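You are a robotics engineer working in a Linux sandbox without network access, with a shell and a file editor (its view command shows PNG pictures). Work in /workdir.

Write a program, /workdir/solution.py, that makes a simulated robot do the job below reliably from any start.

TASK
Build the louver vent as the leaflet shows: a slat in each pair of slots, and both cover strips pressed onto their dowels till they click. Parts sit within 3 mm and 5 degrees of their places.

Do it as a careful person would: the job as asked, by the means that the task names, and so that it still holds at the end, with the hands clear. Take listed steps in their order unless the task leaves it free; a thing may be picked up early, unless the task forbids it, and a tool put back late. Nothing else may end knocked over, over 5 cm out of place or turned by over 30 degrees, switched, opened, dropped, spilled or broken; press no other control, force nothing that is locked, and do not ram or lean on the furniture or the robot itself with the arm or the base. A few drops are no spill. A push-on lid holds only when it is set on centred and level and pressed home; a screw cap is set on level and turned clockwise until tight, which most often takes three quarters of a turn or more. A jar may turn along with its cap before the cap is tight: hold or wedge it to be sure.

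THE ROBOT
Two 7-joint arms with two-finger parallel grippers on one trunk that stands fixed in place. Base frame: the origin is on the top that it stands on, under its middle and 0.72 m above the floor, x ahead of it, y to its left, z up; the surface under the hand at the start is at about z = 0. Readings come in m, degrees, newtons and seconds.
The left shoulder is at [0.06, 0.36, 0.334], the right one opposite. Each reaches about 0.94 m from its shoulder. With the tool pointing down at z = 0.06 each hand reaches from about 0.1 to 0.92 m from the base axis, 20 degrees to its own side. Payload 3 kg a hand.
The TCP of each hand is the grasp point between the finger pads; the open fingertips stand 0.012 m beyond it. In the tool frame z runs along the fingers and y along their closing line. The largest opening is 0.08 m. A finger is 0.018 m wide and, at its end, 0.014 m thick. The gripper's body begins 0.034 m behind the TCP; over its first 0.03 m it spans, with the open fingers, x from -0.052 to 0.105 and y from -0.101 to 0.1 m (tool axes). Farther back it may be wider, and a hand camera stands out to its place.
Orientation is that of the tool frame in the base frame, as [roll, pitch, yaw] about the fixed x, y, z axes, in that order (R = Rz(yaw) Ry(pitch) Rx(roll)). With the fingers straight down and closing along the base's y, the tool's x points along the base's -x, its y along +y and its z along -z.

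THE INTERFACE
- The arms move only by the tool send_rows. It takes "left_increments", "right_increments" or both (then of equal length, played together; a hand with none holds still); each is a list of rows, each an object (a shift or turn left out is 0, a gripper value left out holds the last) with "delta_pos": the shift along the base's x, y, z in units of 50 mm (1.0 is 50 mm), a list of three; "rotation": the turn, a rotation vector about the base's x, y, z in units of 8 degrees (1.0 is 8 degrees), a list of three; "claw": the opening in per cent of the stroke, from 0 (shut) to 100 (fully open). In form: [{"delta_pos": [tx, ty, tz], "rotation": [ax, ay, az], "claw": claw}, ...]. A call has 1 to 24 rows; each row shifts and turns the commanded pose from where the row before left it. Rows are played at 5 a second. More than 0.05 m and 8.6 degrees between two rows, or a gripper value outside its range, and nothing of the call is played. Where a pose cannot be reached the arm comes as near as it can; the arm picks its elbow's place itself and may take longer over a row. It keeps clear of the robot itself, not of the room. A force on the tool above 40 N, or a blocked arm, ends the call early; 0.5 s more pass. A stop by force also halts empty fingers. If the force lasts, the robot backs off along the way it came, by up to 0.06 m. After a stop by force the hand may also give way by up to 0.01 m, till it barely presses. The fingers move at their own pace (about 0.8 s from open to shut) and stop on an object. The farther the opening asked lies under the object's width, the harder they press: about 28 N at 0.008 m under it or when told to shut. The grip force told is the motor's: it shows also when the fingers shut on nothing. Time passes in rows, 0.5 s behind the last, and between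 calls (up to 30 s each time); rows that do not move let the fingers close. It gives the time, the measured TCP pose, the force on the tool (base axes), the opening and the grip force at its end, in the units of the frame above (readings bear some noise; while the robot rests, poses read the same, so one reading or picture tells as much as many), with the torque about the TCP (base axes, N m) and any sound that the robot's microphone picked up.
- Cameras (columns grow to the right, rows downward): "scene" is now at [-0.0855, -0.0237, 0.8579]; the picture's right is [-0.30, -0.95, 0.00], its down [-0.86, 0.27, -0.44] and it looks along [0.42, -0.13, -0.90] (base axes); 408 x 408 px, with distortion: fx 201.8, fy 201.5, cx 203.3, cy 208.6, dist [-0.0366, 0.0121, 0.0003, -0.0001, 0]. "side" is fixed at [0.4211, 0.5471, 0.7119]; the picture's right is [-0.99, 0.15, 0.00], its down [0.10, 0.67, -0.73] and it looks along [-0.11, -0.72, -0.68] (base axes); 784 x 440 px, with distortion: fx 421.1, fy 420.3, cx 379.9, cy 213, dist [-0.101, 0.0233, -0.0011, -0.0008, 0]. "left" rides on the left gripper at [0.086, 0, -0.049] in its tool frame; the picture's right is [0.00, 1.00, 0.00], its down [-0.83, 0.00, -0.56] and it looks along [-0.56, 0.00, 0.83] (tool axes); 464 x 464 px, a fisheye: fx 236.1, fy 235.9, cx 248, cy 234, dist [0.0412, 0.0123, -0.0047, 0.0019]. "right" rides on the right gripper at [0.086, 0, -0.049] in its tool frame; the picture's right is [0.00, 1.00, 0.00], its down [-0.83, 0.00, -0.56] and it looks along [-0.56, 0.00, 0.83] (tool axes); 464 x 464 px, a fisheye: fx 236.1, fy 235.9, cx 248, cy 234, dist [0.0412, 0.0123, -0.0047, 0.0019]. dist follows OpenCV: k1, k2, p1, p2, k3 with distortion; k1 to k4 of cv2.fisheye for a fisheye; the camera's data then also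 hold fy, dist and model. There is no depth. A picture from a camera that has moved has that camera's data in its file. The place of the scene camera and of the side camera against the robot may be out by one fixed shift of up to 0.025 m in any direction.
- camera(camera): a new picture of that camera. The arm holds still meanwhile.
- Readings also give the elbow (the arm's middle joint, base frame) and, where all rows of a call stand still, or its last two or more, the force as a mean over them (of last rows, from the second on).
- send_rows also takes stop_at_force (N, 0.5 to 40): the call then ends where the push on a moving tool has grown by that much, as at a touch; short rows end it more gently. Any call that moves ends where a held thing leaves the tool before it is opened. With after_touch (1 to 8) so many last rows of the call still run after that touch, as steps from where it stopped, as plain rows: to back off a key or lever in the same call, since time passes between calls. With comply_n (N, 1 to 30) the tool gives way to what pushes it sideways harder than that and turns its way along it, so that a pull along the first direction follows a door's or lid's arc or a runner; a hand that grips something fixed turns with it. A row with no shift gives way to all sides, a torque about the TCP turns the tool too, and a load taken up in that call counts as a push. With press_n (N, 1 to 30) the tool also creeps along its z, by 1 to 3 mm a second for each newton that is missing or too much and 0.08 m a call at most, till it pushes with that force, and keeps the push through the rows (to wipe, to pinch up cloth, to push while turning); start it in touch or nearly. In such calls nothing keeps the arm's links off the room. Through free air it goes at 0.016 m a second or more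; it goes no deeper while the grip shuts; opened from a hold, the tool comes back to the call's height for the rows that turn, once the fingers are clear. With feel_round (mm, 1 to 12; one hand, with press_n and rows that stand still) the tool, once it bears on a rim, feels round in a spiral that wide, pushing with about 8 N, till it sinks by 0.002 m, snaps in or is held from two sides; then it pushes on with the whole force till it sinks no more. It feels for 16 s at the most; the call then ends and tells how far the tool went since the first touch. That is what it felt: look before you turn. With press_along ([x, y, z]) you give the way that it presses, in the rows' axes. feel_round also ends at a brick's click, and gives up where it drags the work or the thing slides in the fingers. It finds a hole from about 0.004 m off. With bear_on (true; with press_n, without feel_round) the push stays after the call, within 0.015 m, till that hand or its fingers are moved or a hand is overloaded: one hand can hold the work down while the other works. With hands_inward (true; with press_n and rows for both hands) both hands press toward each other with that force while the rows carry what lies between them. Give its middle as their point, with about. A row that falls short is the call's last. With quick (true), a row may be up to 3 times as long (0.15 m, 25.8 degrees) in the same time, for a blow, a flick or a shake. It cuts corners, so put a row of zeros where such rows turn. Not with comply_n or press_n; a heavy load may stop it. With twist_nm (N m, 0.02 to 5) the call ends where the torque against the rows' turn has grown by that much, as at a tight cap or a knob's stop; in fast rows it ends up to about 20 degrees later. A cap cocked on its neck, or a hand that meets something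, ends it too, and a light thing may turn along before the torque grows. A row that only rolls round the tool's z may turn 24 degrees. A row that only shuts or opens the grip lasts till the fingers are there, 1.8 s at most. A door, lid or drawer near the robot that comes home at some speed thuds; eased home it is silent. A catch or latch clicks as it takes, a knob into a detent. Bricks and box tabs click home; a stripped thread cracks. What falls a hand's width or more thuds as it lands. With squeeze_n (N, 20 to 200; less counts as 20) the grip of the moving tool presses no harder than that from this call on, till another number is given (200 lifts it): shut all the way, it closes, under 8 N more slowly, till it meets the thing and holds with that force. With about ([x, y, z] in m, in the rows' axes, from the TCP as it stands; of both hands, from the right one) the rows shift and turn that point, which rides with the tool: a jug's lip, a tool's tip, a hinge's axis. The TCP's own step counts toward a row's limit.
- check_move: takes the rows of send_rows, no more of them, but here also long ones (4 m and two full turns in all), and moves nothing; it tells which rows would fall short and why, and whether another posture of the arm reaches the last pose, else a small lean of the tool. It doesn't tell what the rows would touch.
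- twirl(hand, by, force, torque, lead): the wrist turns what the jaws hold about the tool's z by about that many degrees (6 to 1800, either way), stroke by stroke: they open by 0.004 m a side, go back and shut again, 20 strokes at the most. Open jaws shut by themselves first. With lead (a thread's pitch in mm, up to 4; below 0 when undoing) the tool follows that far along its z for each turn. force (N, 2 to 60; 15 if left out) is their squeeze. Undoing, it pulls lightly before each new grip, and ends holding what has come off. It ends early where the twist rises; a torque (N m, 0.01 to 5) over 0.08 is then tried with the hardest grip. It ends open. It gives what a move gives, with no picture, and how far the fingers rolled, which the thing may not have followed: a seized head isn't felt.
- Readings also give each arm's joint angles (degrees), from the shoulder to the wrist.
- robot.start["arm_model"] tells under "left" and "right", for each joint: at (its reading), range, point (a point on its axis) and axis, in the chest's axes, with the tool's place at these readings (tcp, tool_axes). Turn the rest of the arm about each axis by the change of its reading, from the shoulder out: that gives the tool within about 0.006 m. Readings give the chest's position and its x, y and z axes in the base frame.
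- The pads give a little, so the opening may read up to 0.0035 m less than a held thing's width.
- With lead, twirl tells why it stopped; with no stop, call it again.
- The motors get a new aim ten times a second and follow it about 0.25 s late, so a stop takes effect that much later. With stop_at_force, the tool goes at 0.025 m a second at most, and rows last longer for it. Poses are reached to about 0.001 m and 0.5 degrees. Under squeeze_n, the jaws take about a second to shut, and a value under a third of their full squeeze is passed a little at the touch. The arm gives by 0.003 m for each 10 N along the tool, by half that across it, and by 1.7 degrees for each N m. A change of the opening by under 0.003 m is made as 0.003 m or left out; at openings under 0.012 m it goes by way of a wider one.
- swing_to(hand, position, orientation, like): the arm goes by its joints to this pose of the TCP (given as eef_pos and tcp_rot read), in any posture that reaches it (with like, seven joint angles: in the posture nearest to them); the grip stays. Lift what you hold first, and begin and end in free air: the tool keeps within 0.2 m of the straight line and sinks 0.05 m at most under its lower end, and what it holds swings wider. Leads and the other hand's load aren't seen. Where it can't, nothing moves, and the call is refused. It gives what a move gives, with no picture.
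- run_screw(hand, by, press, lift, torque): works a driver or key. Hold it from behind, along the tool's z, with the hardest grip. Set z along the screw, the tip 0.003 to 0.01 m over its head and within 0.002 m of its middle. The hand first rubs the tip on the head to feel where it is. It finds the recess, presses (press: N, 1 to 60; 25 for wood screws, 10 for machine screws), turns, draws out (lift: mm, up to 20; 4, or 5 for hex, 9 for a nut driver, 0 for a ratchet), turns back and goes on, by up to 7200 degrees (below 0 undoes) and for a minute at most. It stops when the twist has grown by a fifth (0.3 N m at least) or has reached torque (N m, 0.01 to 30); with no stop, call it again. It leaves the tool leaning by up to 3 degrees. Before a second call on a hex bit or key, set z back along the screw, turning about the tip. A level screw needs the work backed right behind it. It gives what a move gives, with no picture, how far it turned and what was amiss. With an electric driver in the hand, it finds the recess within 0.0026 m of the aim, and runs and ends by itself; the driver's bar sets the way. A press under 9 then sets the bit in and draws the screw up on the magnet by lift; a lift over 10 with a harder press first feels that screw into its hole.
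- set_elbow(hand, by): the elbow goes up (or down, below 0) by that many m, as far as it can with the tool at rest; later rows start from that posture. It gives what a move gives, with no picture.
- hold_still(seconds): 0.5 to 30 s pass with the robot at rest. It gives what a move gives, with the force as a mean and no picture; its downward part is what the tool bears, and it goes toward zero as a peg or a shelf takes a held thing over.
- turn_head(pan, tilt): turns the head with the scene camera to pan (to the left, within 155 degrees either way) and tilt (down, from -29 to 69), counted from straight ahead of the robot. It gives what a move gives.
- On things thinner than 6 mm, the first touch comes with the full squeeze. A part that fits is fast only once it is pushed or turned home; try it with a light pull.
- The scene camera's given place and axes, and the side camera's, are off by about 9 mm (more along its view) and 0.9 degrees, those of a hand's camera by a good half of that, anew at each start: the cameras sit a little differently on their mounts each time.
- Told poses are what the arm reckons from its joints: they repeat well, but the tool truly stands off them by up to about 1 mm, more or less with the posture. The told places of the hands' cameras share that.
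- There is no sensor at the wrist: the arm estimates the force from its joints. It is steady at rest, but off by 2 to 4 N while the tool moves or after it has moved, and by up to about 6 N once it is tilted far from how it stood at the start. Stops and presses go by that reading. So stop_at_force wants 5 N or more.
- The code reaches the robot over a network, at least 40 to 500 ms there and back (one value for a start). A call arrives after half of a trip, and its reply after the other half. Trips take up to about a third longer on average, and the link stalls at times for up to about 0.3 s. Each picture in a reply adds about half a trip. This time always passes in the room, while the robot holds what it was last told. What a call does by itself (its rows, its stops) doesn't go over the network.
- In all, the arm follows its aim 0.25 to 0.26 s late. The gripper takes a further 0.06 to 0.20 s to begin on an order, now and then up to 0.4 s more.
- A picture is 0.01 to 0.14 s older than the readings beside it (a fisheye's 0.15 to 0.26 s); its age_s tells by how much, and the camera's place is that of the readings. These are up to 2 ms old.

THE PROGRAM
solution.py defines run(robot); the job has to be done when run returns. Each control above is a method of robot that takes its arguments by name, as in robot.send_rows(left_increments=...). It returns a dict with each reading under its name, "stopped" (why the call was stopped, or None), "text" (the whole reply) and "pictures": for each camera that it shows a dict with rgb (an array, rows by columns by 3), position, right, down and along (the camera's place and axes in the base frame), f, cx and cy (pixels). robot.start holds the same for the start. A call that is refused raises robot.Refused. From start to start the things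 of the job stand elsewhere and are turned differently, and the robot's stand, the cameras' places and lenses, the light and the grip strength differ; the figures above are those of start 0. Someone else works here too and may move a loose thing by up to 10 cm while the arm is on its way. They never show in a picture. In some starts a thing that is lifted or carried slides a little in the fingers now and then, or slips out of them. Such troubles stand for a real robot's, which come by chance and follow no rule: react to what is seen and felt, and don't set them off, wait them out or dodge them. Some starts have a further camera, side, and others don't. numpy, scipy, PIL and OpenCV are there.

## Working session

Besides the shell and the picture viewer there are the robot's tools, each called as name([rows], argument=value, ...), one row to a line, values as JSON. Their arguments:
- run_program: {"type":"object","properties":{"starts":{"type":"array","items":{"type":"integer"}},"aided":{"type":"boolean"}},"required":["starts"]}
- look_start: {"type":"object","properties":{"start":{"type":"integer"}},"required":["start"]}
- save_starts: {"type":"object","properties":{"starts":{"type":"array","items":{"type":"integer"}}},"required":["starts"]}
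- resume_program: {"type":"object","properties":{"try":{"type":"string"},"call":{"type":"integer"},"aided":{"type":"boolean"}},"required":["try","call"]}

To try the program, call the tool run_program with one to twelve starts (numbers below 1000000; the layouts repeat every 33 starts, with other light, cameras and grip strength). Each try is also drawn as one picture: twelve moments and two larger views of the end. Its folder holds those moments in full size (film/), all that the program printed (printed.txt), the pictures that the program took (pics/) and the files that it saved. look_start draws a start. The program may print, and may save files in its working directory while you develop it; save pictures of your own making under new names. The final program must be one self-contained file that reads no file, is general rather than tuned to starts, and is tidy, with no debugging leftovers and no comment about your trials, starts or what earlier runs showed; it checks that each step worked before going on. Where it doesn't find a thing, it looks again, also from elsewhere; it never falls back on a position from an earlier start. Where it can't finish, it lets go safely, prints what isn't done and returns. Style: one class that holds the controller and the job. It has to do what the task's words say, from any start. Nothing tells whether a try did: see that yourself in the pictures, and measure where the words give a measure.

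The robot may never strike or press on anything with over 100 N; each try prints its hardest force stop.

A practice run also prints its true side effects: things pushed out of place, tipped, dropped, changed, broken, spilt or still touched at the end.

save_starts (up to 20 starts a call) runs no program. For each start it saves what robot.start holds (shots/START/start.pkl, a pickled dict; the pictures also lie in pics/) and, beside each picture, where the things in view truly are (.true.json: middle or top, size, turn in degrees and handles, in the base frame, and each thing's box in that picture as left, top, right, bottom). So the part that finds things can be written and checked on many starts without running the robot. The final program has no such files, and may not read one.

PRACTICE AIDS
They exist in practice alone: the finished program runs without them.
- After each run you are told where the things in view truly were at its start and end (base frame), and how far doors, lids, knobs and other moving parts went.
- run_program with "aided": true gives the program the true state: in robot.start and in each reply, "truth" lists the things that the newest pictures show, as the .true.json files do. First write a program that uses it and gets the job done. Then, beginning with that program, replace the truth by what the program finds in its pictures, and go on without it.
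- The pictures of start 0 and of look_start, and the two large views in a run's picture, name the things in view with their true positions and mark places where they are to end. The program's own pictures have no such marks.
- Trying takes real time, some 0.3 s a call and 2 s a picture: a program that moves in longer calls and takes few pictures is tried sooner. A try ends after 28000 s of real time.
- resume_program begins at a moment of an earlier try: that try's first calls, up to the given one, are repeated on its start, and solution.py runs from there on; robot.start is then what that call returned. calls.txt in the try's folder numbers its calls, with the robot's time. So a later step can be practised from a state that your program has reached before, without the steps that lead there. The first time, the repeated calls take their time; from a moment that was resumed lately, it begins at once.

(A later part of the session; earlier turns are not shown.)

run_program(starts=[181,182,183,184,185,186,187,188,189,190,191,193])

```text
start 181: the program ran to its end; ended at 583 s after 435 calls; force stops 0; side effects: none; picture: runs/056_start181/film.png
truly, at the start (base frame, m): louver slat middle [0.333, 0.328, 0.031], turned -90.0 degrees; louver slat middle [0.333, 0.288, 0.031], turned -90.0 degrees; louver slat middle [0.332, 0.248, 0.031], turned -90.0 degrees; louver slat middle [0.332, 0.208, 0.031], turned -90.0 degrees; louver slat middle [0.478, -0.369, 0.031], turned -64.0 degrees; louver slat middle [0.496, -0.405, 0.031], turned -64.0 degrees; louver slat middle [0.514, -0.441, 0.031], turned -64.0 degrees; louver slat middle [0.531, -0.477, 0.031], turned -64.0 degrees; louver slat middle [0.549, -0.513, 0.031], turned -64.0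 degrees; cover strip middle [0.234, -0.216, 0.006], turned 81.0 degrees; cover strip middle [0.079, -0.085, 0.006], turned 87.0 degrees; leaflet middle [0.704, -0.074, 0.133], turned -93.0 degrees; slat stand middle [0.514, -0.441, 0.012], turned 26.0 degrees; louver frame middle [0.445, -0.08, 0.023], turned -90.0 degrees
truly, at the end (base frame, m): louver slat middle [0.445, -0.051, 0.02], turned -90.0 degrees; louver slat middle [0.445, -0.079, 0.02], turned -90.0 degrees; louver slat middle [0.445, -0.107, 0.02], turned -90.0 degrees; louver slat middle [0.445, -0.135, 0.02], turned -90.0 degrees; louver slat middle [0.445, 0.005, 0.02], turned -90.0 degrees; louver slat middle [0.445, 0.033, 0.02], turned -90.0 degrees; louver slat middle [0.445, -0.023, 0.02], turned -90.0 degrees; louver slat middle [0.445, -0.191, 0.02], turned -90.0 degrees; louver slat middle [0.445, -0.163, 0.02], turned -90.0 degrees; cover strip middle [0.528, -0.079, 0.042], turned 90.0 degrees; cover strip middle [0.362, -0.079, 0.042], turned -90.0 degrees

start 182: the program ran to its end; ended at 559 s after 383 calls; force stops 0; side effects: none; picture: runs/056_start182/film.png
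truly, at the start (base frame, m): louver slat middle [0.33, 0.398, 0.031], turned -80.0 degrees; louver slat middle [0.337, 0.359, 0.031], turned -80.0 degrees; louver slat middle [0.344, 0.319, 0.031], turned -80.0 degrees; louver slat middle [0.35, 0.28, 0.031], turned -80.0 degrees; louver slat middle [0.457, -0.328, 0.031], turned -90.0 degrees; louver slat middle [0.457, -0.368, 0.031], turned -90.0 degrees; louver slat middle [0.457, -0.408, 0.031], turned -90.0 degrees; louver slat middle [0.458, -0.448, 0.031], turned -90.0 degrees; louver slat middle [0.458, -0.488, 0.031], turned -90.0 degrees; cover strip middle [0.193, 0.165, 0.006], turned -89.0 degrees; cover strip middle [0.225, -0.179, 0.006], turned -89.0 degrees; leaflet middle [0.703, -0.111, 0.133], turned -94.0 degrees; slat stand middle [0.457, -0.408, 0.012], turned 0.0 degrees; louver frame middle [0.445, -0.03, 0.023], turned -90.0 degrees; folding rule middle [0.73, -0.5, 0.017], turned -80.0 degrees
truly, at the end (base frame, m): louver slat middle [0.445, 0.083, 0.02], turned 90.0 degrees; louver slat middle [0.445, -0.029, 0.02], turned -90.0 degrees; louver slat middle [0.445, -0.057, 0.02], turned -90.0 degrees; louver slat middle [0.445, -0.085, 0.02], turned -90.0 degrees; louver slat middle [0.445, -0.141, 0.02], turned -90.0 degrees; louver slat middle [0.445, -0.113, 0.02], turned -90.0 degrees; louver slat middle [0.445, -0.001, 0.02], turned -90.0 degrees; louver slat middle [0.445, 0.027, 0.02], turned -90.0 degrees; louver slat middle [0.445, 0.055, 0.02], turned -90.0 degrees; cover strip middle [0.528, -0.03, 0.042], turned -90.0 degrees; cover strip middle [0.362, -0.029, 0.042], turned -90.0 degrees

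start 183: the program ran to its end; ended at 534 s after 371 calls; force stops 0; side effects: none; picture: runs/056_start183/film.png
truly, at the start (base frame, m): louver slat middle [0.568, 0.331, 0.031], turned -105.0 degrees; louver slat middle [0.557, 0.292, 0.031], turned -105.0 degrees; louver slat middle [0.546, 0.254, 0.031], turned -105.0 degrees; louver slat middle [0.536, 0.215, 0.031], turned -105.0 degrees; louver slat middle [0.432, -0.343, 0.031], turned -122.0 degrees; louver slat middle [0.411, -0.377, 0.031], turned -122.0 degrees; louver slat middle [0.39, -0.411, 0.031], turned -122.0 degrees; louver slat middle [0.37, -0.445, 0.031], turned -122.0 degrees; louver slat middle [0.349, -0.479, 0.031], turned -122.0 degrees; cover strip middle [0.144, 0.034, 0.006], turned 113.0 degrees; cover strip middle [0.257, -0.104, 0.006], turned -90.0 degrees; leaflet middle [0.7, -0.127, 0.133], turned -89.0 degrees; louver frame middle [0.445, -0.03, 0.023], turned -90.0 degrees; slat stand middle [0.39, -0.411, 0.012], turned -32.0 degrees; slat stand middle [0.552, 0.273, 0.012], turned -15.0 degrees; folding rule middle [0.73, -0.5, 0.017], turned -80.0 degrees
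truly, at the end (base frame, m): louver slat middle [0.445, -0.029, 0.02], turned -90.0 degrees; louver slat middle [0.445, -0.057, 0.02], turned -90.0 degrees; louver slat middle [0.445, -0.085, 0.02], turned -90.0 degrees; louver slat middle [0.445, -0.113, 0.02], turned -90.0 degrees; louver slat middle [0.446, -0.141, 0.02], turned -90.0 degrees; louver slat middle [0.446, -0.001, 0.02], turned -90.0 degrees; louver slat middle [0.445, 0.027, 0.02], turned -90.0 degrees; louver slat middle [0.446, 0.055, 0.02], turned -90.0 degrees; louver slat middle [0.446, 0.083, 0.02], turned -90.0 degrees; cover strip middle [0.363, -0.029, 0.042], turned 90.0 degrees; cover strip middle [0.529, -0.029, 0.042], turned -90.0 degrees

start 184: the program ran to its end; ended at 2134 s after 1266 calls; force stops 8, the hardest at 51 N; side effects: louver bench folding rule tipped; louver bench folding rule was pushed out of place; picture: runs/056_start184/film.png
truly, at the start (base frame, m): louver slat middle [0.509, 0.357, 0.031], turned -52.0 degrees; louver slat middle [0.534, 0.325, 0.031], turned -52.0 degrees; louver slat middle [0.558, 0.293, 0.031], turned -52.0 degrees; louver slat middle [0.583, 0.261, 0.031], turned -52.0 degrees; louver slat middle [0.437, -0.292, 0.031], turned -112.0 degrees; louver slat middle [0.422, -0.329, 0.031], turned -112.0 degrees; louver slat middle [0.407, -0.366, 0.031], turned -112.0 degrees; louver slat middle [0.392, -0.403, 0.031], turned -112.0 degrees; louver slat middle [0.378, -0.44, 0.031], turned -112.0 degrees; cover strip middle [0.148, 0.057, 0.006], turned 94.0 degrees; cover strip middle [0.276, 0.035, 0.006], turned 85.0 degrees; slat stand middle [0.407, -0.366, 0.012], turned -22.0 degrees; leaflet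 middle [0.701, -0.045, 0.133], turned -86.0 degrees; slat stand middle [0.546, 0.309, 0.012], turned 38.0 degrees; louver frame middle [0.445, -0.03, 0.023], turned -90.0 degrees; folding rule middle [0.73, -0.5, 0.017], turned -80.0 degrees
truly, at the end (base frame, m): louver slat middle [0.445, -0.001, 0.02], turned -90.0 degrees; louver slat middle [0.445, -0.029, 0.02], turned -90.0 degrees; louver slat middle [0.446, -0.057, 0.02], turned -90.0 degrees; louver slat middle [0.646, 0.201, 0.003], turned 112.0 degrees; louver slat middle [0.445, -0.141, 0.02], turned -90.0 degrees; louver slat middle [0.445, -0.113, 0.02], turned -90.0 degrees; louver slat middle [0.445, -0.085, 0.02], turned -90.0 degrees; louver slat middle [0.445, 0.027, 0.02], turned -90.0 degrees; louver slat middle [0.446, 0.055, 0.02], turned -90.0 degrees; cover strip middle [0.148, 0.057, 0.006], turned 94.0 degrees; cover strip middle [0.276, 0.035, 0.006], turned 85.0 degrees
Not finished, a slat would not go in.
1 slats and 2 cover strips are not in place.

start 185: the program ran to its end; ended at 465 s after 366 calls; force stops 0; side effects: none; picture: runs/056_start185/film.png
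truly, at the start (base frame, m): louver slat middle [0.39, 0.451, 0.031], turned -119.0 degrees; louver slat middle [0.37, 0.416, 0.031], turned -119.0 degrees; louver slat middle [0.35, 0.381, 0.031], turned -119.0 degrees; louver slat middle [0.331, 0.346, 0.031], turned -119.0 degrees; louver slat middle [0.412, -0.229, 0.031], turned -82.0 degrees; louver slat middle [0.418, -0.268, 0.031], turned -82.0 degrees; louver slat middle [0.423, -0.308, 0.031], turned -82.0 degrees; louver slat middle [0.428, -0.348, 0.031], turned -82.0 degrees; louver slat middle [0.434, -0.387, 0.031], turned -82.0 degrees; cover strip middle [0.149, -0.022, 0.006], turned 77.0 degrees; cover strip middle [0.262, -0.073, 0.006], turned 78.0 degrees; slat stand middle [0.423, -0.308, 0.012], turned 8.0 degrees; leaflet middle [0.701, 0.09, 0.133], turned -89.0 degrees; louver frame middle [0.445, 0.07, 0.023], turned -90.0 degrees; folding rule middle [0.73, -0.4, 0.017], turned -80.0 degrees; slat stand middle [0.36, 0.399, 0.012], turned -29.0 degrees
truly, at the end (base frame, m): louver slat middle [0.445, 0.155, 0.02], turned -90.0 degrees; louver slat middle [0.445, 0.183, 0.02], turned -90.0 degrees; louver slat middle [0.445, 0.099, 0.02], turned -90.0 degrees; louver slat middle [0.445, 0.071, 0.02], turned -90.0 degrees; louver slat middle [0.445, -0.041, 0.02], turned -90.0 degrees; louver slat middle [0.445, -0.013, 0.02], turned -90.0 degrees; louver slat middle [0.445, 0.015, 0.02], turned -90.0 degrees; louver slat middle [0.445, 0.043, 0.02], turned -90.0 degrees; louver slat middle [0.445, 0.127, 0.02], turned -90.0 degrees; cover strip middle [0.528, 0.07, 0.042], turned 90.0 degrees; cover strip middle [0.362, 0.071, 0.042], turned 90.0 degrees

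start 186: the program ran to its end; ended at 643 s after 457 calls; force stops 0; side effects: none; picture: runs/056_start186/film.png
truly, at the start (base frame, m): louver slat middle [0.434, 0.395, 0.031], turned -74.0 degrees; louver slat middle [0.445, 0.357, 0.031], turned -74.0 degrees; louver slat middle [0.456, 0.318, 0.031], turned -74.0 degrees; louver slat middle [0.467, 0.28, 0.031], turned -74.0 degrees; louver slat middle [0.416, -0.32, 0.031], turned -77.0 degrees; louver slat middle [0.425, -0.359, 0.031], turned -77.0 degrees; louver slat middle [0.433, -0.398, 0.031], turned -77.0 degrees; louver slat middle [0.442, -0.437, 0.031], turned -77.0 degrees; louver slat middle [0.45, -0.476, 0.031], turned -77.0 degrees; cover strip middle [0.137, 0.027, 0.006], turned -103.0 degrees; cover strip middle [0.28, -0.056, 0.006], turned -93.0 degrees; leaflet middle [0.704, -0.002, 0.133], turned -91.0 degrees; slat stand middle [0.433, -0.398, 0.012], turned 13.0 degrees; slat stand middle [0.45, 0.338, 0.012], turned 16.0 degrees; folding rule middle [0.73, -0.5, 0.017], turned -80.0 degrees; spring clamp middle [0.751, 0.436, 0.012], turned -98.0 degrees
truly, at the end (base frame, m): louver slat middle [0.445, 0.083, 0.02], turned -90.0 degrees; louver slat middle [0.445, 0.055, 0.02], turned -90.0 degrees; louver slat middle [0.445, -0.085, 0.02], turned -90.0 degrees; louver slat middle [0.445, -0.113, 0.02], turned -90.0 degrees; louver slat middle [0.445, -0.141, 0.02], turned -90.0 degrees; louver slat middle [0.445, -0.057, 0.02], turned -90.0 degrees; louver slat middle [0.445, -0.029, 0.02], turned -90.0 degrees; louver slat middle [0.445, -0.001, 0.02], turned -90.0 degrees; louver slat middle [0.445, 0.027, 0.02], turned -90.0 degrees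; cover strip middle [0.528, -0.029, 0.042], turned -90.0 degrees; cover strip middle [0.362, -0.029, 0.042], turned -90.0 degrees

start 187: the program ran to its end; ended at 470 s after 375 calls; force stops 0; side effects: none; picture: runs/056_start187/film.png
truly, at the start (base frame, m): louver slat middle [0.34, 0.434, 0.031], turned -103.0 degrees; louver slat middle [0.331, 0.395, 0.031], turned -103.0 degrees; louver slat middle [0.322, 0.356, 0.031], turned -103.0 degrees; louver slat middle [0.313, 0.317, 0.031], turned -103.0 degrees; louver slat middle [0.405, -0.27, 0.031], turned -102.0 degrees; louver slat middle [0.397, -0.309, 0.031], turned -102.0 degrees; louver slat middle [0.389, -0.348, 0.031], turned -102.0 degrees; louver slat middle [0.381, -0.387, 0.031], turned -102.0 degrees; louver slat middle [0.372, -0.426, 0.031], turned -102.0 degrees; cover strip middle [0.133, 0.004, 0.006], turned -80.0 degrees; cover strip middle [0.227, 0.022, 0.006], turned -86.0 degrees; leaflet middle [0.673, 0.058, 0.133], turned -91.0 degrees; slat stand middle [0.389, -0.348, 0.012], turned -12.0 degrees; louver frame middle [0.395, 0.02, 0.023], turned -90.0 degrees; folding rule middle [0.68, -0.45, 0.017], turned -80.0 degrees; slat stand middle [0.326, 0.375, 0.012], turned -13.0 degrees
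truly, at the end (base frame, m): louver slat middle [0.395, 0.133, 0.02], turned -90.0 degrees; louver slat middle [0.395, 0.049, 0.02], turned -90.0 degrees; louver slat middle [0.395, 0.021, 0.02], turned -90.0 degrees; louver slat middle [0.395, -0.007, 0.02], turned -90.0 degrees; louver slat middle [0.396, -0.091, 0.02], turned -90.0 degrees; louver slat middle [0.396, -0.063, 0.02], turned -90.0 degrees; louver slat middle [0.395, -0.035, 0.02], turned -90.0 degrees; louver slat middle [0.395, 0.077, 0.02], turned -90.0 degrees; louver slat middle [0.395, 0.105, 0.02], turned -90.0 degrees; cover strip middle [0.312, 0.021, 0.042], turned -90.0 degrees; cover strip middle [0.478, 0.021, 0.042], turned -90.0 degrees

start 188: the program ran to its end; ended at 757 s after 512 calls; force stops 0; side effects: none; picture: runs/056_start188/film.png
truly, at the start (base frame, m): louver slat middle [0.449, 0.447, 0.031], turned -81.0 degrees; louver slat middle [0.455, 0.408, 0.031], turned -81.0 degrees; louver slat middle [0.461, 0.368, 0.031], turned -81.0 degrees; louver slat middle [0.468, 0.329, 0.031], turned -81.0 degrees; louver slat middle [0.552, -0.279, 0.031], turned -116.0 degrees; louver slat middle [0.535, -0.315, 0.031], turned -116.0 degrees; louver slat middle [0.518, -0.351, 0.031], turned -116.0 degrees; louver slat middle [0.5, -0.387, 0.031], turned -116.0 degrees; louver slat middle [0.483, -0.423, 0.031], turned -116.0 degrees; cover strip middle [0.12, 0.001, 0.006], turned -79.0 degrees; cover strip middle [0.275, 0.091, 0.006], turned -90.0 degrees; leaflet middle [0.701, 0.081, 0.133], turned -83.0 degrees; slat stand middle [0.518, -0.351, 0.012], turned -26.0 degrees; folding rule middle [0.73, -0.45, 0.017], turned -80.0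 degrees; louver frame middle [0.445, 0.02, 0.023], turned -90.0 degrees; slat stand middle [0.458, 0.388, 0.012], turned 9.0 degrees
truly, at the end (base frame, m): louver slat middle [0.445, 0.133, 0.02], turned -90.0 degrees; louver slat middle [0.445, 0.105, 0.02], turned -90.0 degrees; louver slat middle [0.445, 0.077, 0.02], turned -90.0 degrees; louver slat middle [0.445, 0.049, 0.02], turned -90.0 degrees; louver slat middle [0.445, -0.091, 0.02], turned -90.0 degrees; louver slat middle [0.445, -0.063, 0.02], turned -90.0 degrees; louver slat middle [0.445, -0.035, 0.02], turned -90.0 degrees; louver slat middle [0.445, -0.007, 0.02], turned -90.0 degrees; louver slat middle [0.445, 0.021, 0.02], turned -90.0 degrees; cover strip middle [0.362, 0.02, 0.042], turned -90.0 degrees; cover strip middle [0.528, 0.02, 0.042], turned -90.0 degrees

start 189: the program ran to its end; ended at 502 s after 365 calls; force stops 0; side effects: none; picture: runs/056_start189/film.png
truly, at the start (base frame, m): louver slat middle [0.575, 0.391, 0.031], turned -120.0 degrees; louver slat middle [0.555, 0.357, 0.031], turned -120.0 degrees; louver slat middle [0.535, 0.322, 0.031], turned -120.0 degrees; louver slat middle [0.515, 0.288, 0.031], turned -120.0 degrees; louver slat middle [0.344, -0.278, 0.031], turned -83.0 degrees; louver slat middle [0.349, -0.318, 0.031], turned -83.0 degrees; louver slat middle [0.354, -0.358, 0.031], turned -83.0 degrees; louver slat middle [0.359, -0.397, 0.031], turned -83.0 degrees; louver slat middle [0.364, -0.437, 0.031], turned -83.0 degrees; cover strip middle [0.149, 0.096, 0.006], turned -106.0 degrees; cover strip middle [0.255, -0.024, 0.006], turned -87.0 degrees; leaflet middle [0.692, -0.075, 0.133], turned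 -89.0 degrees; slat stand middle [0.354, -0.358, 0.012], turned 7.0 degrees; slat stand middle [0.545, 0.34, 0.012], turned -30.0 degrees; louver frame middle [0.445, -0.03, 0.023], turned -90.0 degrees; folding rule middle [0.73, -0.5, 0.017], turned -80.0 degrees
truly, at the end (base frame, m): louver slat middle [0.446, 0.027, 0.02], turned -90.0 degrees; louver slat middle [0.445, -0.001, 0.02], turned -90.0 degrees; louver slat middle [0.445, -0.029, 0.02], turned -90.0 degrees; louver slat middle [0.445, -0.057, 0.02], turned -90.0 degrees; louver slat middle [0.446, -0.141, 0.02], turned -90.0 degrees; louver slat middle [0.446, -0.113, 0.02], turned -90.0 degrees; louver slat middle [0.446, -0.085, 0.02], turned -90.0 degrees; louver slat middle [0.445, 0.083, 0.02], turned -90.0 degrees; louver slat middle [0.446, 0.055, 0.02], turned -90.0 degrees; cover strip middle [0.363, -0.029, 0.042], turned -90.0 degrees; cover strip middle [0.529, -0.029, 0.042], turned -90.0 degrees

start 190: the program ran to its end; ended at 520 s after 366 calls; force stops 0; side effects: none; picture: runs/056_start190/film.png
truly, at the start (base frame, m): louver slat middle [0.38, 0.345, 0.031], turned -130.0 degrees; louver slat middle [0.354, 0.314, 0.031], turned -130.0 degrees; louver slat middle [0.328, 0.284, 0.031], turned -130.0 degrees; louver slat middle [0.303, 0.253, 0.031], turned -130.0 degrees; louver slat middle [0.337, -0.275, 0.031], turned -96.0 degrees; louver slat middle [0.332, -0.315, 0.031], turned -96.0 degrees; louver slat middle [0.328, -0.355, 0.031], turned -96.0 degrees; louver slat middle [0.324, -0.395, 0.031], turned -96.0 degrees; louver slat middle [0.32, -0.434, 0.031], turned -96.0 degrees; cover strip middle [0.158, 0.116,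 0.006], turned 71.0 degrees; cover strip middle [0.259, -0.009, 0.006], turned -89.0 degrees; leaflet middle [0.716, -0.061, 0.133], turned -88.0 degrees; folding rule middle [0.73, -0.5, 0.017], turned -80.0 degrees; slat stand middle [0.328, -0.355, 0.012], turned -6.0 degrees; louver frame middle [0.445, -0.03, 0.023], turned -90.0 degrees; slat stand middle [0.341, 0.299, 0.012], turned -40.0 degrees
truly, at the end (base frame, m): louver slat middle [0.446, 0.055, 0.02], turned 90.0 degrees; louver slat middle [0.445, 0.027, 0.02], turned 90.0 degrees; louver slat middle [0.446, -0.001, 0.02], turned 90.0 degrees; louver slat middle [0.445, -0.029, 0.02], turned 90.0 degrees; louver slat middle [0.446, -0.141, 0.02], turned -90.0 degrees; louver slat middle [0.446, -0.113, 0.02], turned -90.0 degrees; louver slat middle [0.446, -0.085, 0.02], turned -90.0 degrees; louver slat middle [0.446, -0.057, 0.02], turned -90.0 degrees; louver slat middle [0.445, 0.083, 0.02], turned -90.0 degrees; cover strip middle [0.363, -0.029, 0.042], turned 90.0 degrees; cover strip middle [0.529, -0.029, 0.042], turned -90.0 degrees

start 191: the program ran to its end; ended at 624 s after 381 calls; force stops 0; side effects: none; picture: runs/056_start191/film.png
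truly, at the start (base frame, m): louver slat middle [0.431, 0.385, 0.031], turned -84.0 degrees; louver slat middle [0.435, 0.345, 0.031], turned -84.0 degrees; louver slat middle [0.439, 0.305, 0.031], turned -84.0 degrees; louver slat middle [0.443, 0.265, 0.031], turned -84.0 degrees; louver slat middle [0.35, -0.293, 0.031], turned -113.0 degrees; louver slat middle [0.335, -0.33, 0.031], turned -113.0 degrees; louver slat middle [0.319, -0.366, 0.031], turned -113.0 degrees; louver slat middle [0.303, -0.403, 0.031], turned -113.0 degrees; louver slat middle [0.288, -0.44, 0.031], turned -113.0 degrees; cover strip middle [0.163, -0.038, 0.006], turned -97.0 degrees; cover strip middle [0.271, -0.064, 0.006], turned -95.0 degrees; louver frame middle [0.445, -0.03, 0.023], turned -90.0 degrees; leaflet middle [0.692, -0.122, 0.133], turned -95.0 degrees; slat stand middle [0.437, 0.325, 0.012], turned 6.0 degrees; folding rule middle [0.73, -0.5, 0.017], turned -80.0 degrees; slat stand middle [0.319, -0.366, 0.012], turned -23.0 degrees
truly, at the end (base frame, m): louver slat middle [0.445, 0.026, 0.02], turned -90.0 degrees; louver slat middle [0.445, -0.002, 0.02], turned -90.0 degrees; louver slat middle [0.445, -0.03, 0.02], turned -90.0 degrees; louver slat middle [0.444, -0.058, 0.02], turned -90.0 degrees; louver slat middle [0.444, -0.142, 0.02], turned -90.0 degrees; louver slat middle [0.444, -0.114, 0.02], turned -90.0 degrees; louver slat middle [0.445, -0.086, 0.02], turned -90.0 degrees; louver slat middle [0.445, 0.054, 0.02], turned -90.0 degrees; louver slat middle [0.445, 0.082, 0.02], turned -90.0 degrees; cover strip middle [0.361, -0.031, 0.042], turned -90.0 degrees; cover strip middle [0.527, -0.031, 0.042], turned -90.0 degrees

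start 193: the program ran to its end; ended at 588 s after 364 calls; force stops 0; side effects: none; picture: runs/056_start193/film.png
truly, at the start (base frame, m): louver slat middle [0.099, 0.158, 0.031], turned -46.0 degrees; louver slat middle [0.127, 0.129, 0.031], turned -46.0 degrees; louver slat middle [0.155, 0.1, 0.031], turned -46.0 degrees; louver slat middle [0.182, 0.071, 0.031], turned -46.0 degrees; louver slat middle [0.571, -0.313, 0.031], turned -18.0 degrees; louver slat middle [0.609, -0.326, 0.031], turned -18.0 degrees; louver slat middle [0.647, -0.338, 0.031], turned -18.0 degrees; louver slat middle [0.685, -0.35, 0.031], turned -18.0 degrees; louver slat middle [0.723, -0.363, 0.031], turned -18.0 degrees; cover strip middle [0.123, -0.194, 0.006], turned 166.0 degrees; cover strip middle [0.314, -0.194, 0.006], turned -47.0 degrees; leaflet middle [0.618, 0.09, 0.133], turned -44.0 degrees; slat stand middle [0.647, -0.338, 0.012], turned 72.0 degrees; louver frame middle [0.407, -0.06, 0.023], turned -45.0 degrees
truly, at the end (base frame, m): louver slat middle [0.328, 0.02, 0.02], turned -45.0 degrees; louver slat middle [0.367, -0.02, 0.02], turned -45.0 degrees; louver slat middle [0.407, -0.059, 0.02], turned -45.0 degrees; louver slat middle [0.386, -0.04, 0.02], turned -45.0 degrees; louver slat middle [0.485, -0.139, 0.02], turned -45.0 degrees; louver slat middle [0.466, -0.119, 0.02], turned -45.0 degrees; louver slat middle [0.446, -0.099, 0.02], turned -45.0 degrees; louver slat middle [0.426, -0.079, 0.02], turned -45.0 degrees; louver slat middle [0.347, 0.0, 0.02], turned -45.0 degrees; cover strip middle [0.348, -0.118, 0.042], turned 135.0 degrees; cover strip middle [0.465, -0.001, 0.042], turned -45.0 degrees
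```

View /workdir/runs/056_start184/film.png

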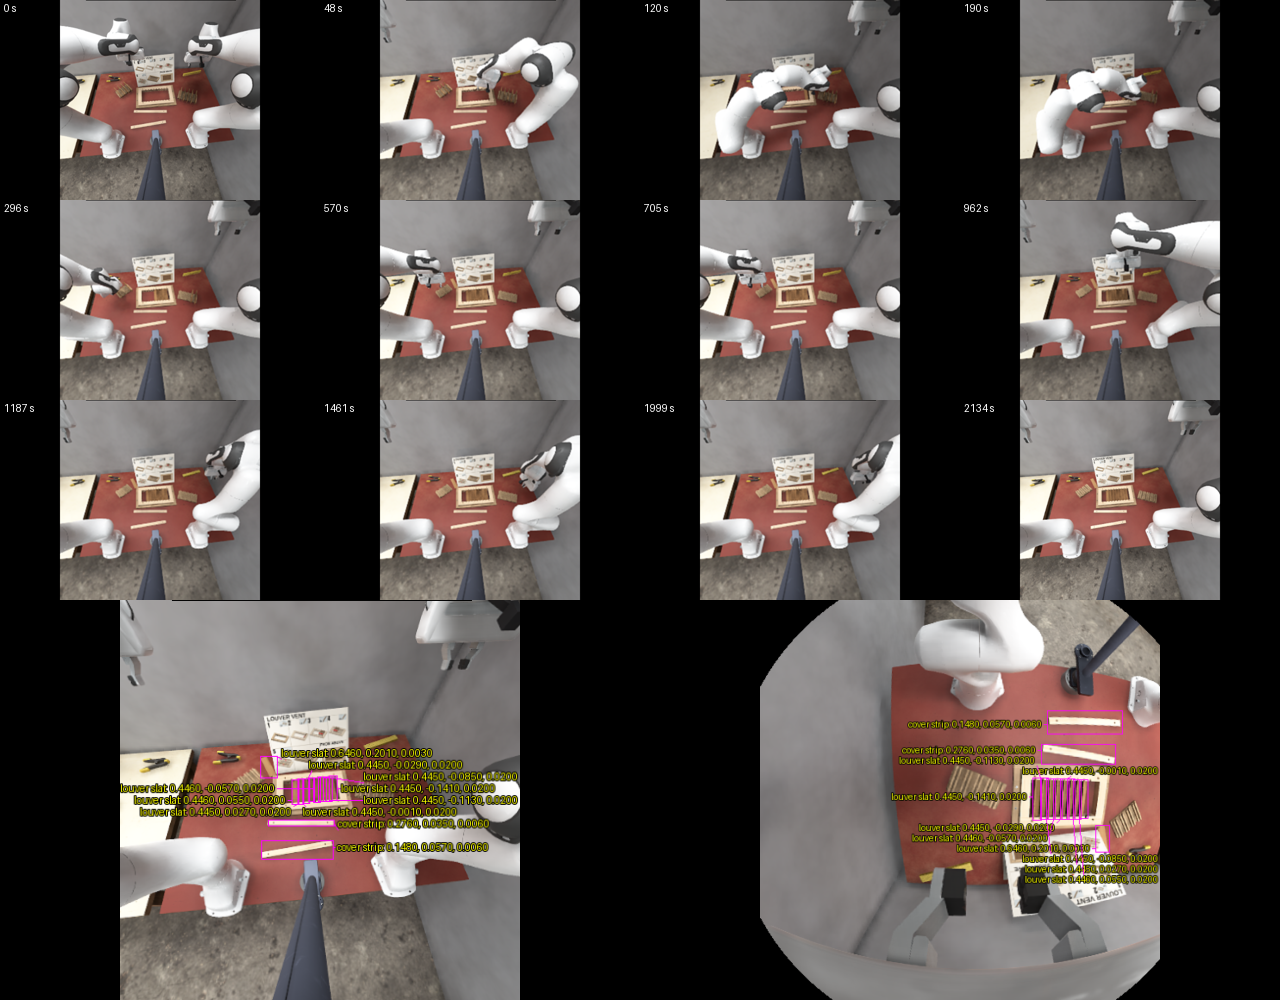

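```bash
cd /workdir && cmp final.py solution.py && ls runs/056_start184 && ls runs/056_start184/pics | wc -l && head -5 runs/056_start184/calls.txt && wc -l runs/056_start184/calls.txt && cat ev.py && cat src/90_dev.py
```

```text
calls.txt
film
film.png
pics
printed.txt
solution.py
388
1 2.1 s swing_to
2 4.3 s swing_to
3 5.4 s send_rows
4 5.7 s camera
5 7.0 s send_rows
1266 runs/056_start184/calls.txt
import sys,re
run=sys.argv[1]; pat=sys.argv[2] if len(sys.argv)>2 else r'!!|stopped'; b=int(sys.argv[3]) if len(sys.argv)>3 else 2; a=int(sys.argv[4]) if len(sys.argv)>4 else 0
L=open(f'/workdir/runs/{run}/events.txt').read().split('\n')
if pat[0]=='@':
    t0,t1=map(float,pat[1:].split('-')); keep=set(); t=0
    for i,l in enumerate(L):
        m=re.match(r'(\d+\.\d)',l)
        if m: t=float(m.group(1))
        if t0<=t<=t1: keep.add(i)
else: keep={k for i,l in enumerate(L) if re.search(pat,l) for k in range(i-b,i+a+1)}
last=-1
for i in sorted(keep):
    if 0<=i<len(L):
        l=L[i]
        if re.match(r'[\d.]+ look<',l): continue
        l=l.replace('; the commanded pose is now the measured one','').replace('swing<swing','swing').replace(', ',',').replace('.0,',',').replace('.0]',']')
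        l=re.sub(r'\s+',' ',l)
        print(('\n' if i>last+2 and last>=0 else '')+l[:230]); last=i


# ======================= DEV ONLY =======================
def run(robot):
    import pickle, traceback, sys, random
    log, events, trail, flags = [], [], [], []
    rnd = random.Random(str(robot.start['left_eef_pos']) + str(robot.start['chest position']) + str(CFG.get('seed')))
    class Dev(LouverJob):
        fuse = None; drops = 0; offset = 0
        def look(self, hand):
            self.send(hand, [{}])
            r = self.robot.camera(camera=hand)
            tag = sys._getframe(1).f_code.co_name
            tag = sys._getframe(2).f_code.co_name if tag == '<listcomp>' else tag
            log.append(dict(tag=tag, hand=hand, pic=r['pictures'][hand], tool=self.tool(hand), truth=r.get('truth'), opening=self.opening(hand),
                            state={k: v for k, v in self.state.items() if k not in ('pictures', 'truth', 'arm_model')}, mount=self.mount[hand].copy(),
                            frame=self.frames.get(hand), fits=[],
                            world={k: list(getattr(self, k)) for k in ('empty', 'slats', 'strips', 'grooves', 'covers')}, lost=self.lost))
            events.append(f"{self.state['clock']:.1f} look#{len(log)-1} {tag} {hand}")
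            return self.develop(hand, r['pictures'][hand], self.tool(hand), self.opening(hand))
        def fit(self, views, edges, channel, pose, doubt, mount_doubt=(0, 0)):
            f = super().fit(views, edges, channel, pose, doubt, mount_doubt)
            log[-1]['fits'].append((edges.astype(np.float32), pose, f.pose, f.met))
            d = inv(pose) @ f.pose
            if len(log[-1]['fits']) < 4: events.append(f"      fit n={len(edges)} met={f.met:.2f} {np.round(d[:3,3]*1e3,1)} {np.round(Rotation.from_matrix(d[:3,:3]).as_rotvec(degrees=True),1)}")
            return f
        def note(self, r):
            super().note(r)
            fr = sys._getframe(1); names = []
            while fr and len(names) < 4:
                if fr.f_code.co_name not in ('send', 'note', 'wrapped') and fr.f_code.co_name not in names: names.append(fr.f_code.co_name)
                fr = fr.f_back
            extra = [l[:200] for l in r['text'].split('\n') if l.startswith(('heard', 'stopped')) or 'felt' in l or 'first touch' in l or 'short' in l or 'out of reach' in l]
            h = self.last
            events.append(f"{r['clock']:.1f} {'<'.join(names[:3])} {h[0]} {np.round(np.array(r[h+'_eef_pos'])*1e3,1).tolist()} {r[h+'_tcp_rot']} F={r[h+'_contact_force']} o={r[h+'_opening']} q={np.round(r[h+'_joint angles']).astype(int).tolist()} {extra or ''}")
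            if 'left the tool' in str(r['stopped']): flag('SLIP')
            if 'passed its limit' in str(r['stopped']): flag('HIT ' + '<'.join(names[:3]))
            if r.get('truth'): trail.append((r['clock'], r['truth']))
        def send(self, hand, rows, **o):
            self.last = hand
            if self.state['clock'] > CFG.get('limit', 1500): CFG['limit'] = 1e9; raise RuntimeError('time')
            if self.fuse is not None and any('delta_pos' in r for r in rows):
                if len(rows) > self.fuse:
                    rows = [dict(r) for r in rows[:self.fuse + 3]]; rows[self.fuse]['claw'] = (self.opening(hand) + 0.02) / 0.0008
                    self.fuse = None; self.drops += 1
                    super().send(hand, rows, **o); events.append('!! forced drop')
                    super().send(hand, [{}, {}, {'claw': 0}]); self.state['stopped'] = 'forced'
                    return
                self.fuse -= len(rows)
            super().send(hand, rows, **o)
        def swing(self, hand, pose):
            self.last = hand; refusal.clear(); ok = super().swing(hand, pose)
            if not ok: flag(f"swing failed {hand} {np.round(pose[:3,3],3)}"); events.append(f'!! {refusal}')
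            return ok
        def insert_slat(self, plan):
            fresh = plan.groove is not None
            if fresh and rnd.random() < CFG.get('slat', 0): self.fuse = rnd.randrange(0, CFG.get('span', 22))
            self.offset = rnd.choice((-1, 1)) * rnd.uniform(*CFG.get('off', (0.004, 0.004))) if fresh and rnd.random() < CFG.get('miss', 0) else 0
            self.blind = bool(self.offset) and rnd.random() < CFG.get('blind', 0)
            if self.blind: events.append('!! blind')
            try: return super().insert_slat(plan)
            finally: self.fuse = None; self.blind = False
        blind = False
        def load(self, hand):
            f = super().load(hand); events.append(f"      load {f @ self.tool(hand)[:3, 2]:.2f}"); return f * (not self.blind)
        def measure_frame(self, view):
            f = super().measure_frame(view); off, self.offset = self.offset, 0
            if f is None: flag('frame lost'); return None
            if np.ndim(off) == 0: off = shift(y=off)
            if np.abs(off - np.eye(4)).max() > 0: events.append(f'!! forced miss {off[:2, 3] * 1e3} {heading(off[:, 0]):.2f}')
            return f @ off
        def set_strip(self, plan, rail):
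            if rnd.random() < CFG.get('strip', 0): self.fuse = rnd.randrange(0, 20)
            if CFG.get('smiss'): a = rnd.uniform(0, 6.28); self.offset = shift(0.002 * math.cos(a), 0.002 * math.sin(a)) @ turn('z', rnd.uniform(-.5, .5))
            try: return super().set_strip(plan, rail)
            finally: self.fuse = None
        def climb(self, views, size, pose):
            r = super().climb(views, size, pose); log[-1].setdefault('climbs', []).append((pose, *r)); return r
        def find_stray(self, size, centre):
            p = super().find_stray(size, centre); log[-1]['stray'] = (size, centre, p)
            flag(f"stray#{len(log)-1}" + (' none' if p is None else ''), p is None); return p
        def build_strips(self):
            for k in range(len(self.strips) if CFG.get('post') else 0):
                strip = min((s for s in self.strips if s[0, 3] > 0.14), key=lambda s: s[0, 3], default=None)
                for _ in range(40 if strip is not None and k == 0 else 0):
                    t = shift(rnd.uniform(0.07, 0.115), rnd.uniform(-0.14, 0.14), 0.012) @ turn('z', 90 + rnd.uniform(-25, 25)) @ DOWN
                    pts = block(t, STRIP)
                    if np.hypot(pts[:, 0], pts[:, 1]).min() < 0.06 or any(np.linalg.norm(pts[:, :2] - a.shoulder[:2], axis=1).min() < 0.11 for a in self.arm.values()): continue
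                    plan = self.choose([strip], STRIP, lambda *_: [(0, t @ turn('z', f)) for f in (0, 180)])
                    if plan and self.fetch(plan, self.locate_strip):
                        h = plan.hand; goal = plan.place @ inv(plan.grip); gate = self.gate(h, goal, CARRY)
                        ok = self.bring(plan, gate @ plan.grip) and self.move(h, at_height(goal, CARRY), raised(goal, 0.02))
                        self.move(h, raised(goal, -0.003), step=0.004, stop_at_force=7); self.grip(h, 0.034); self.lift_off(h)
                        flag(f"laid {ok} {np.round((self.tool(h) @ plan.grip)[:2, 3], 3)} {heading(t[:, 0]):.0f}"); self.strips = []
                        break
            super().build_strips()
        def drag(self, size, pose): flag('drag'); return super().drag(size, pose)
    def flag(text, show=True):
        events.append('!! ' + text)
        if show: flags.append(f"{job.state['clock']:.0f}s {text}")
    def watch(name, bad):
        f = getattr(Dev, name)
        def wrapped(self, *a, **k):
            r = f(self, *a, **k)
            if bad(r): flag(name + ' x')
            return r
        setattr(Dev, name, wrapped)
    for name in ('take', 'insert_slat', 'slat_is_home', 'press_strip', 'travel', 'sweep'): watch(name, lambda r: not r)
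    for name in ('locate_slat', 'locate_strip', 'hand_over'): watch(name, lambda r: r is None)
    class Spy:
        def __getattr__(self, name):
            f = getattr(robot, name)
            if name not in ('swing_to', 'send_rows'): return f
            def call(**k):
                try: return f(**k)
                except robot.Refused as e:
                    refusal.append(str(e)[:300])
                    if name == 'send_rows': flag('REFUSED ' + str(e)[:100])
                    raise
            return call
    refusal = []
    if 'parent' in CFG:
        import base64
        snap = pickle.loads(base64.b64decode(SNAP)); start = robot.start
        Dev.read_arm = lambda self, h: SimpleNamespace(**snap['arm'][h]); Dev.read_mount = lambda self, h: snap['mount'][h]
        job = Dev(Spy()); job.__dict__.update({k: v for k, v in snap.items() if k not in ('arm', 'state')})
        CFG['limit'] += start['clock']; job.last = 'left'
        for name in ('survey', 'outline_bench', 'list_slats', 'list_strips'):
            setattr(job, name, lambda *a, name=name: delattr(job, name))
        if not job.empty: job.build_slats = lambda: None
    else: job = Dev(Spy())
    if CFG.get('skip'):
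        job.empty = []; job.build_slats = lambda: None
    try: job.run()
    except Exception: traceback.print_exc(file=sys.stdout)
    if log: log[0]['start'] = robot.start; log[0]['trail'] = trail; log[0]['parent'] = CFG.get('parent')
    pickle.dump(log, open('log.pkl', 'wb')); open('events.txt', 'w').write('\n'.join(events) + '\n')
    print('empty', job.empty, 'covers', len(job.covers), 'forced', job.drops, '; '.join(flags[:8]))
```

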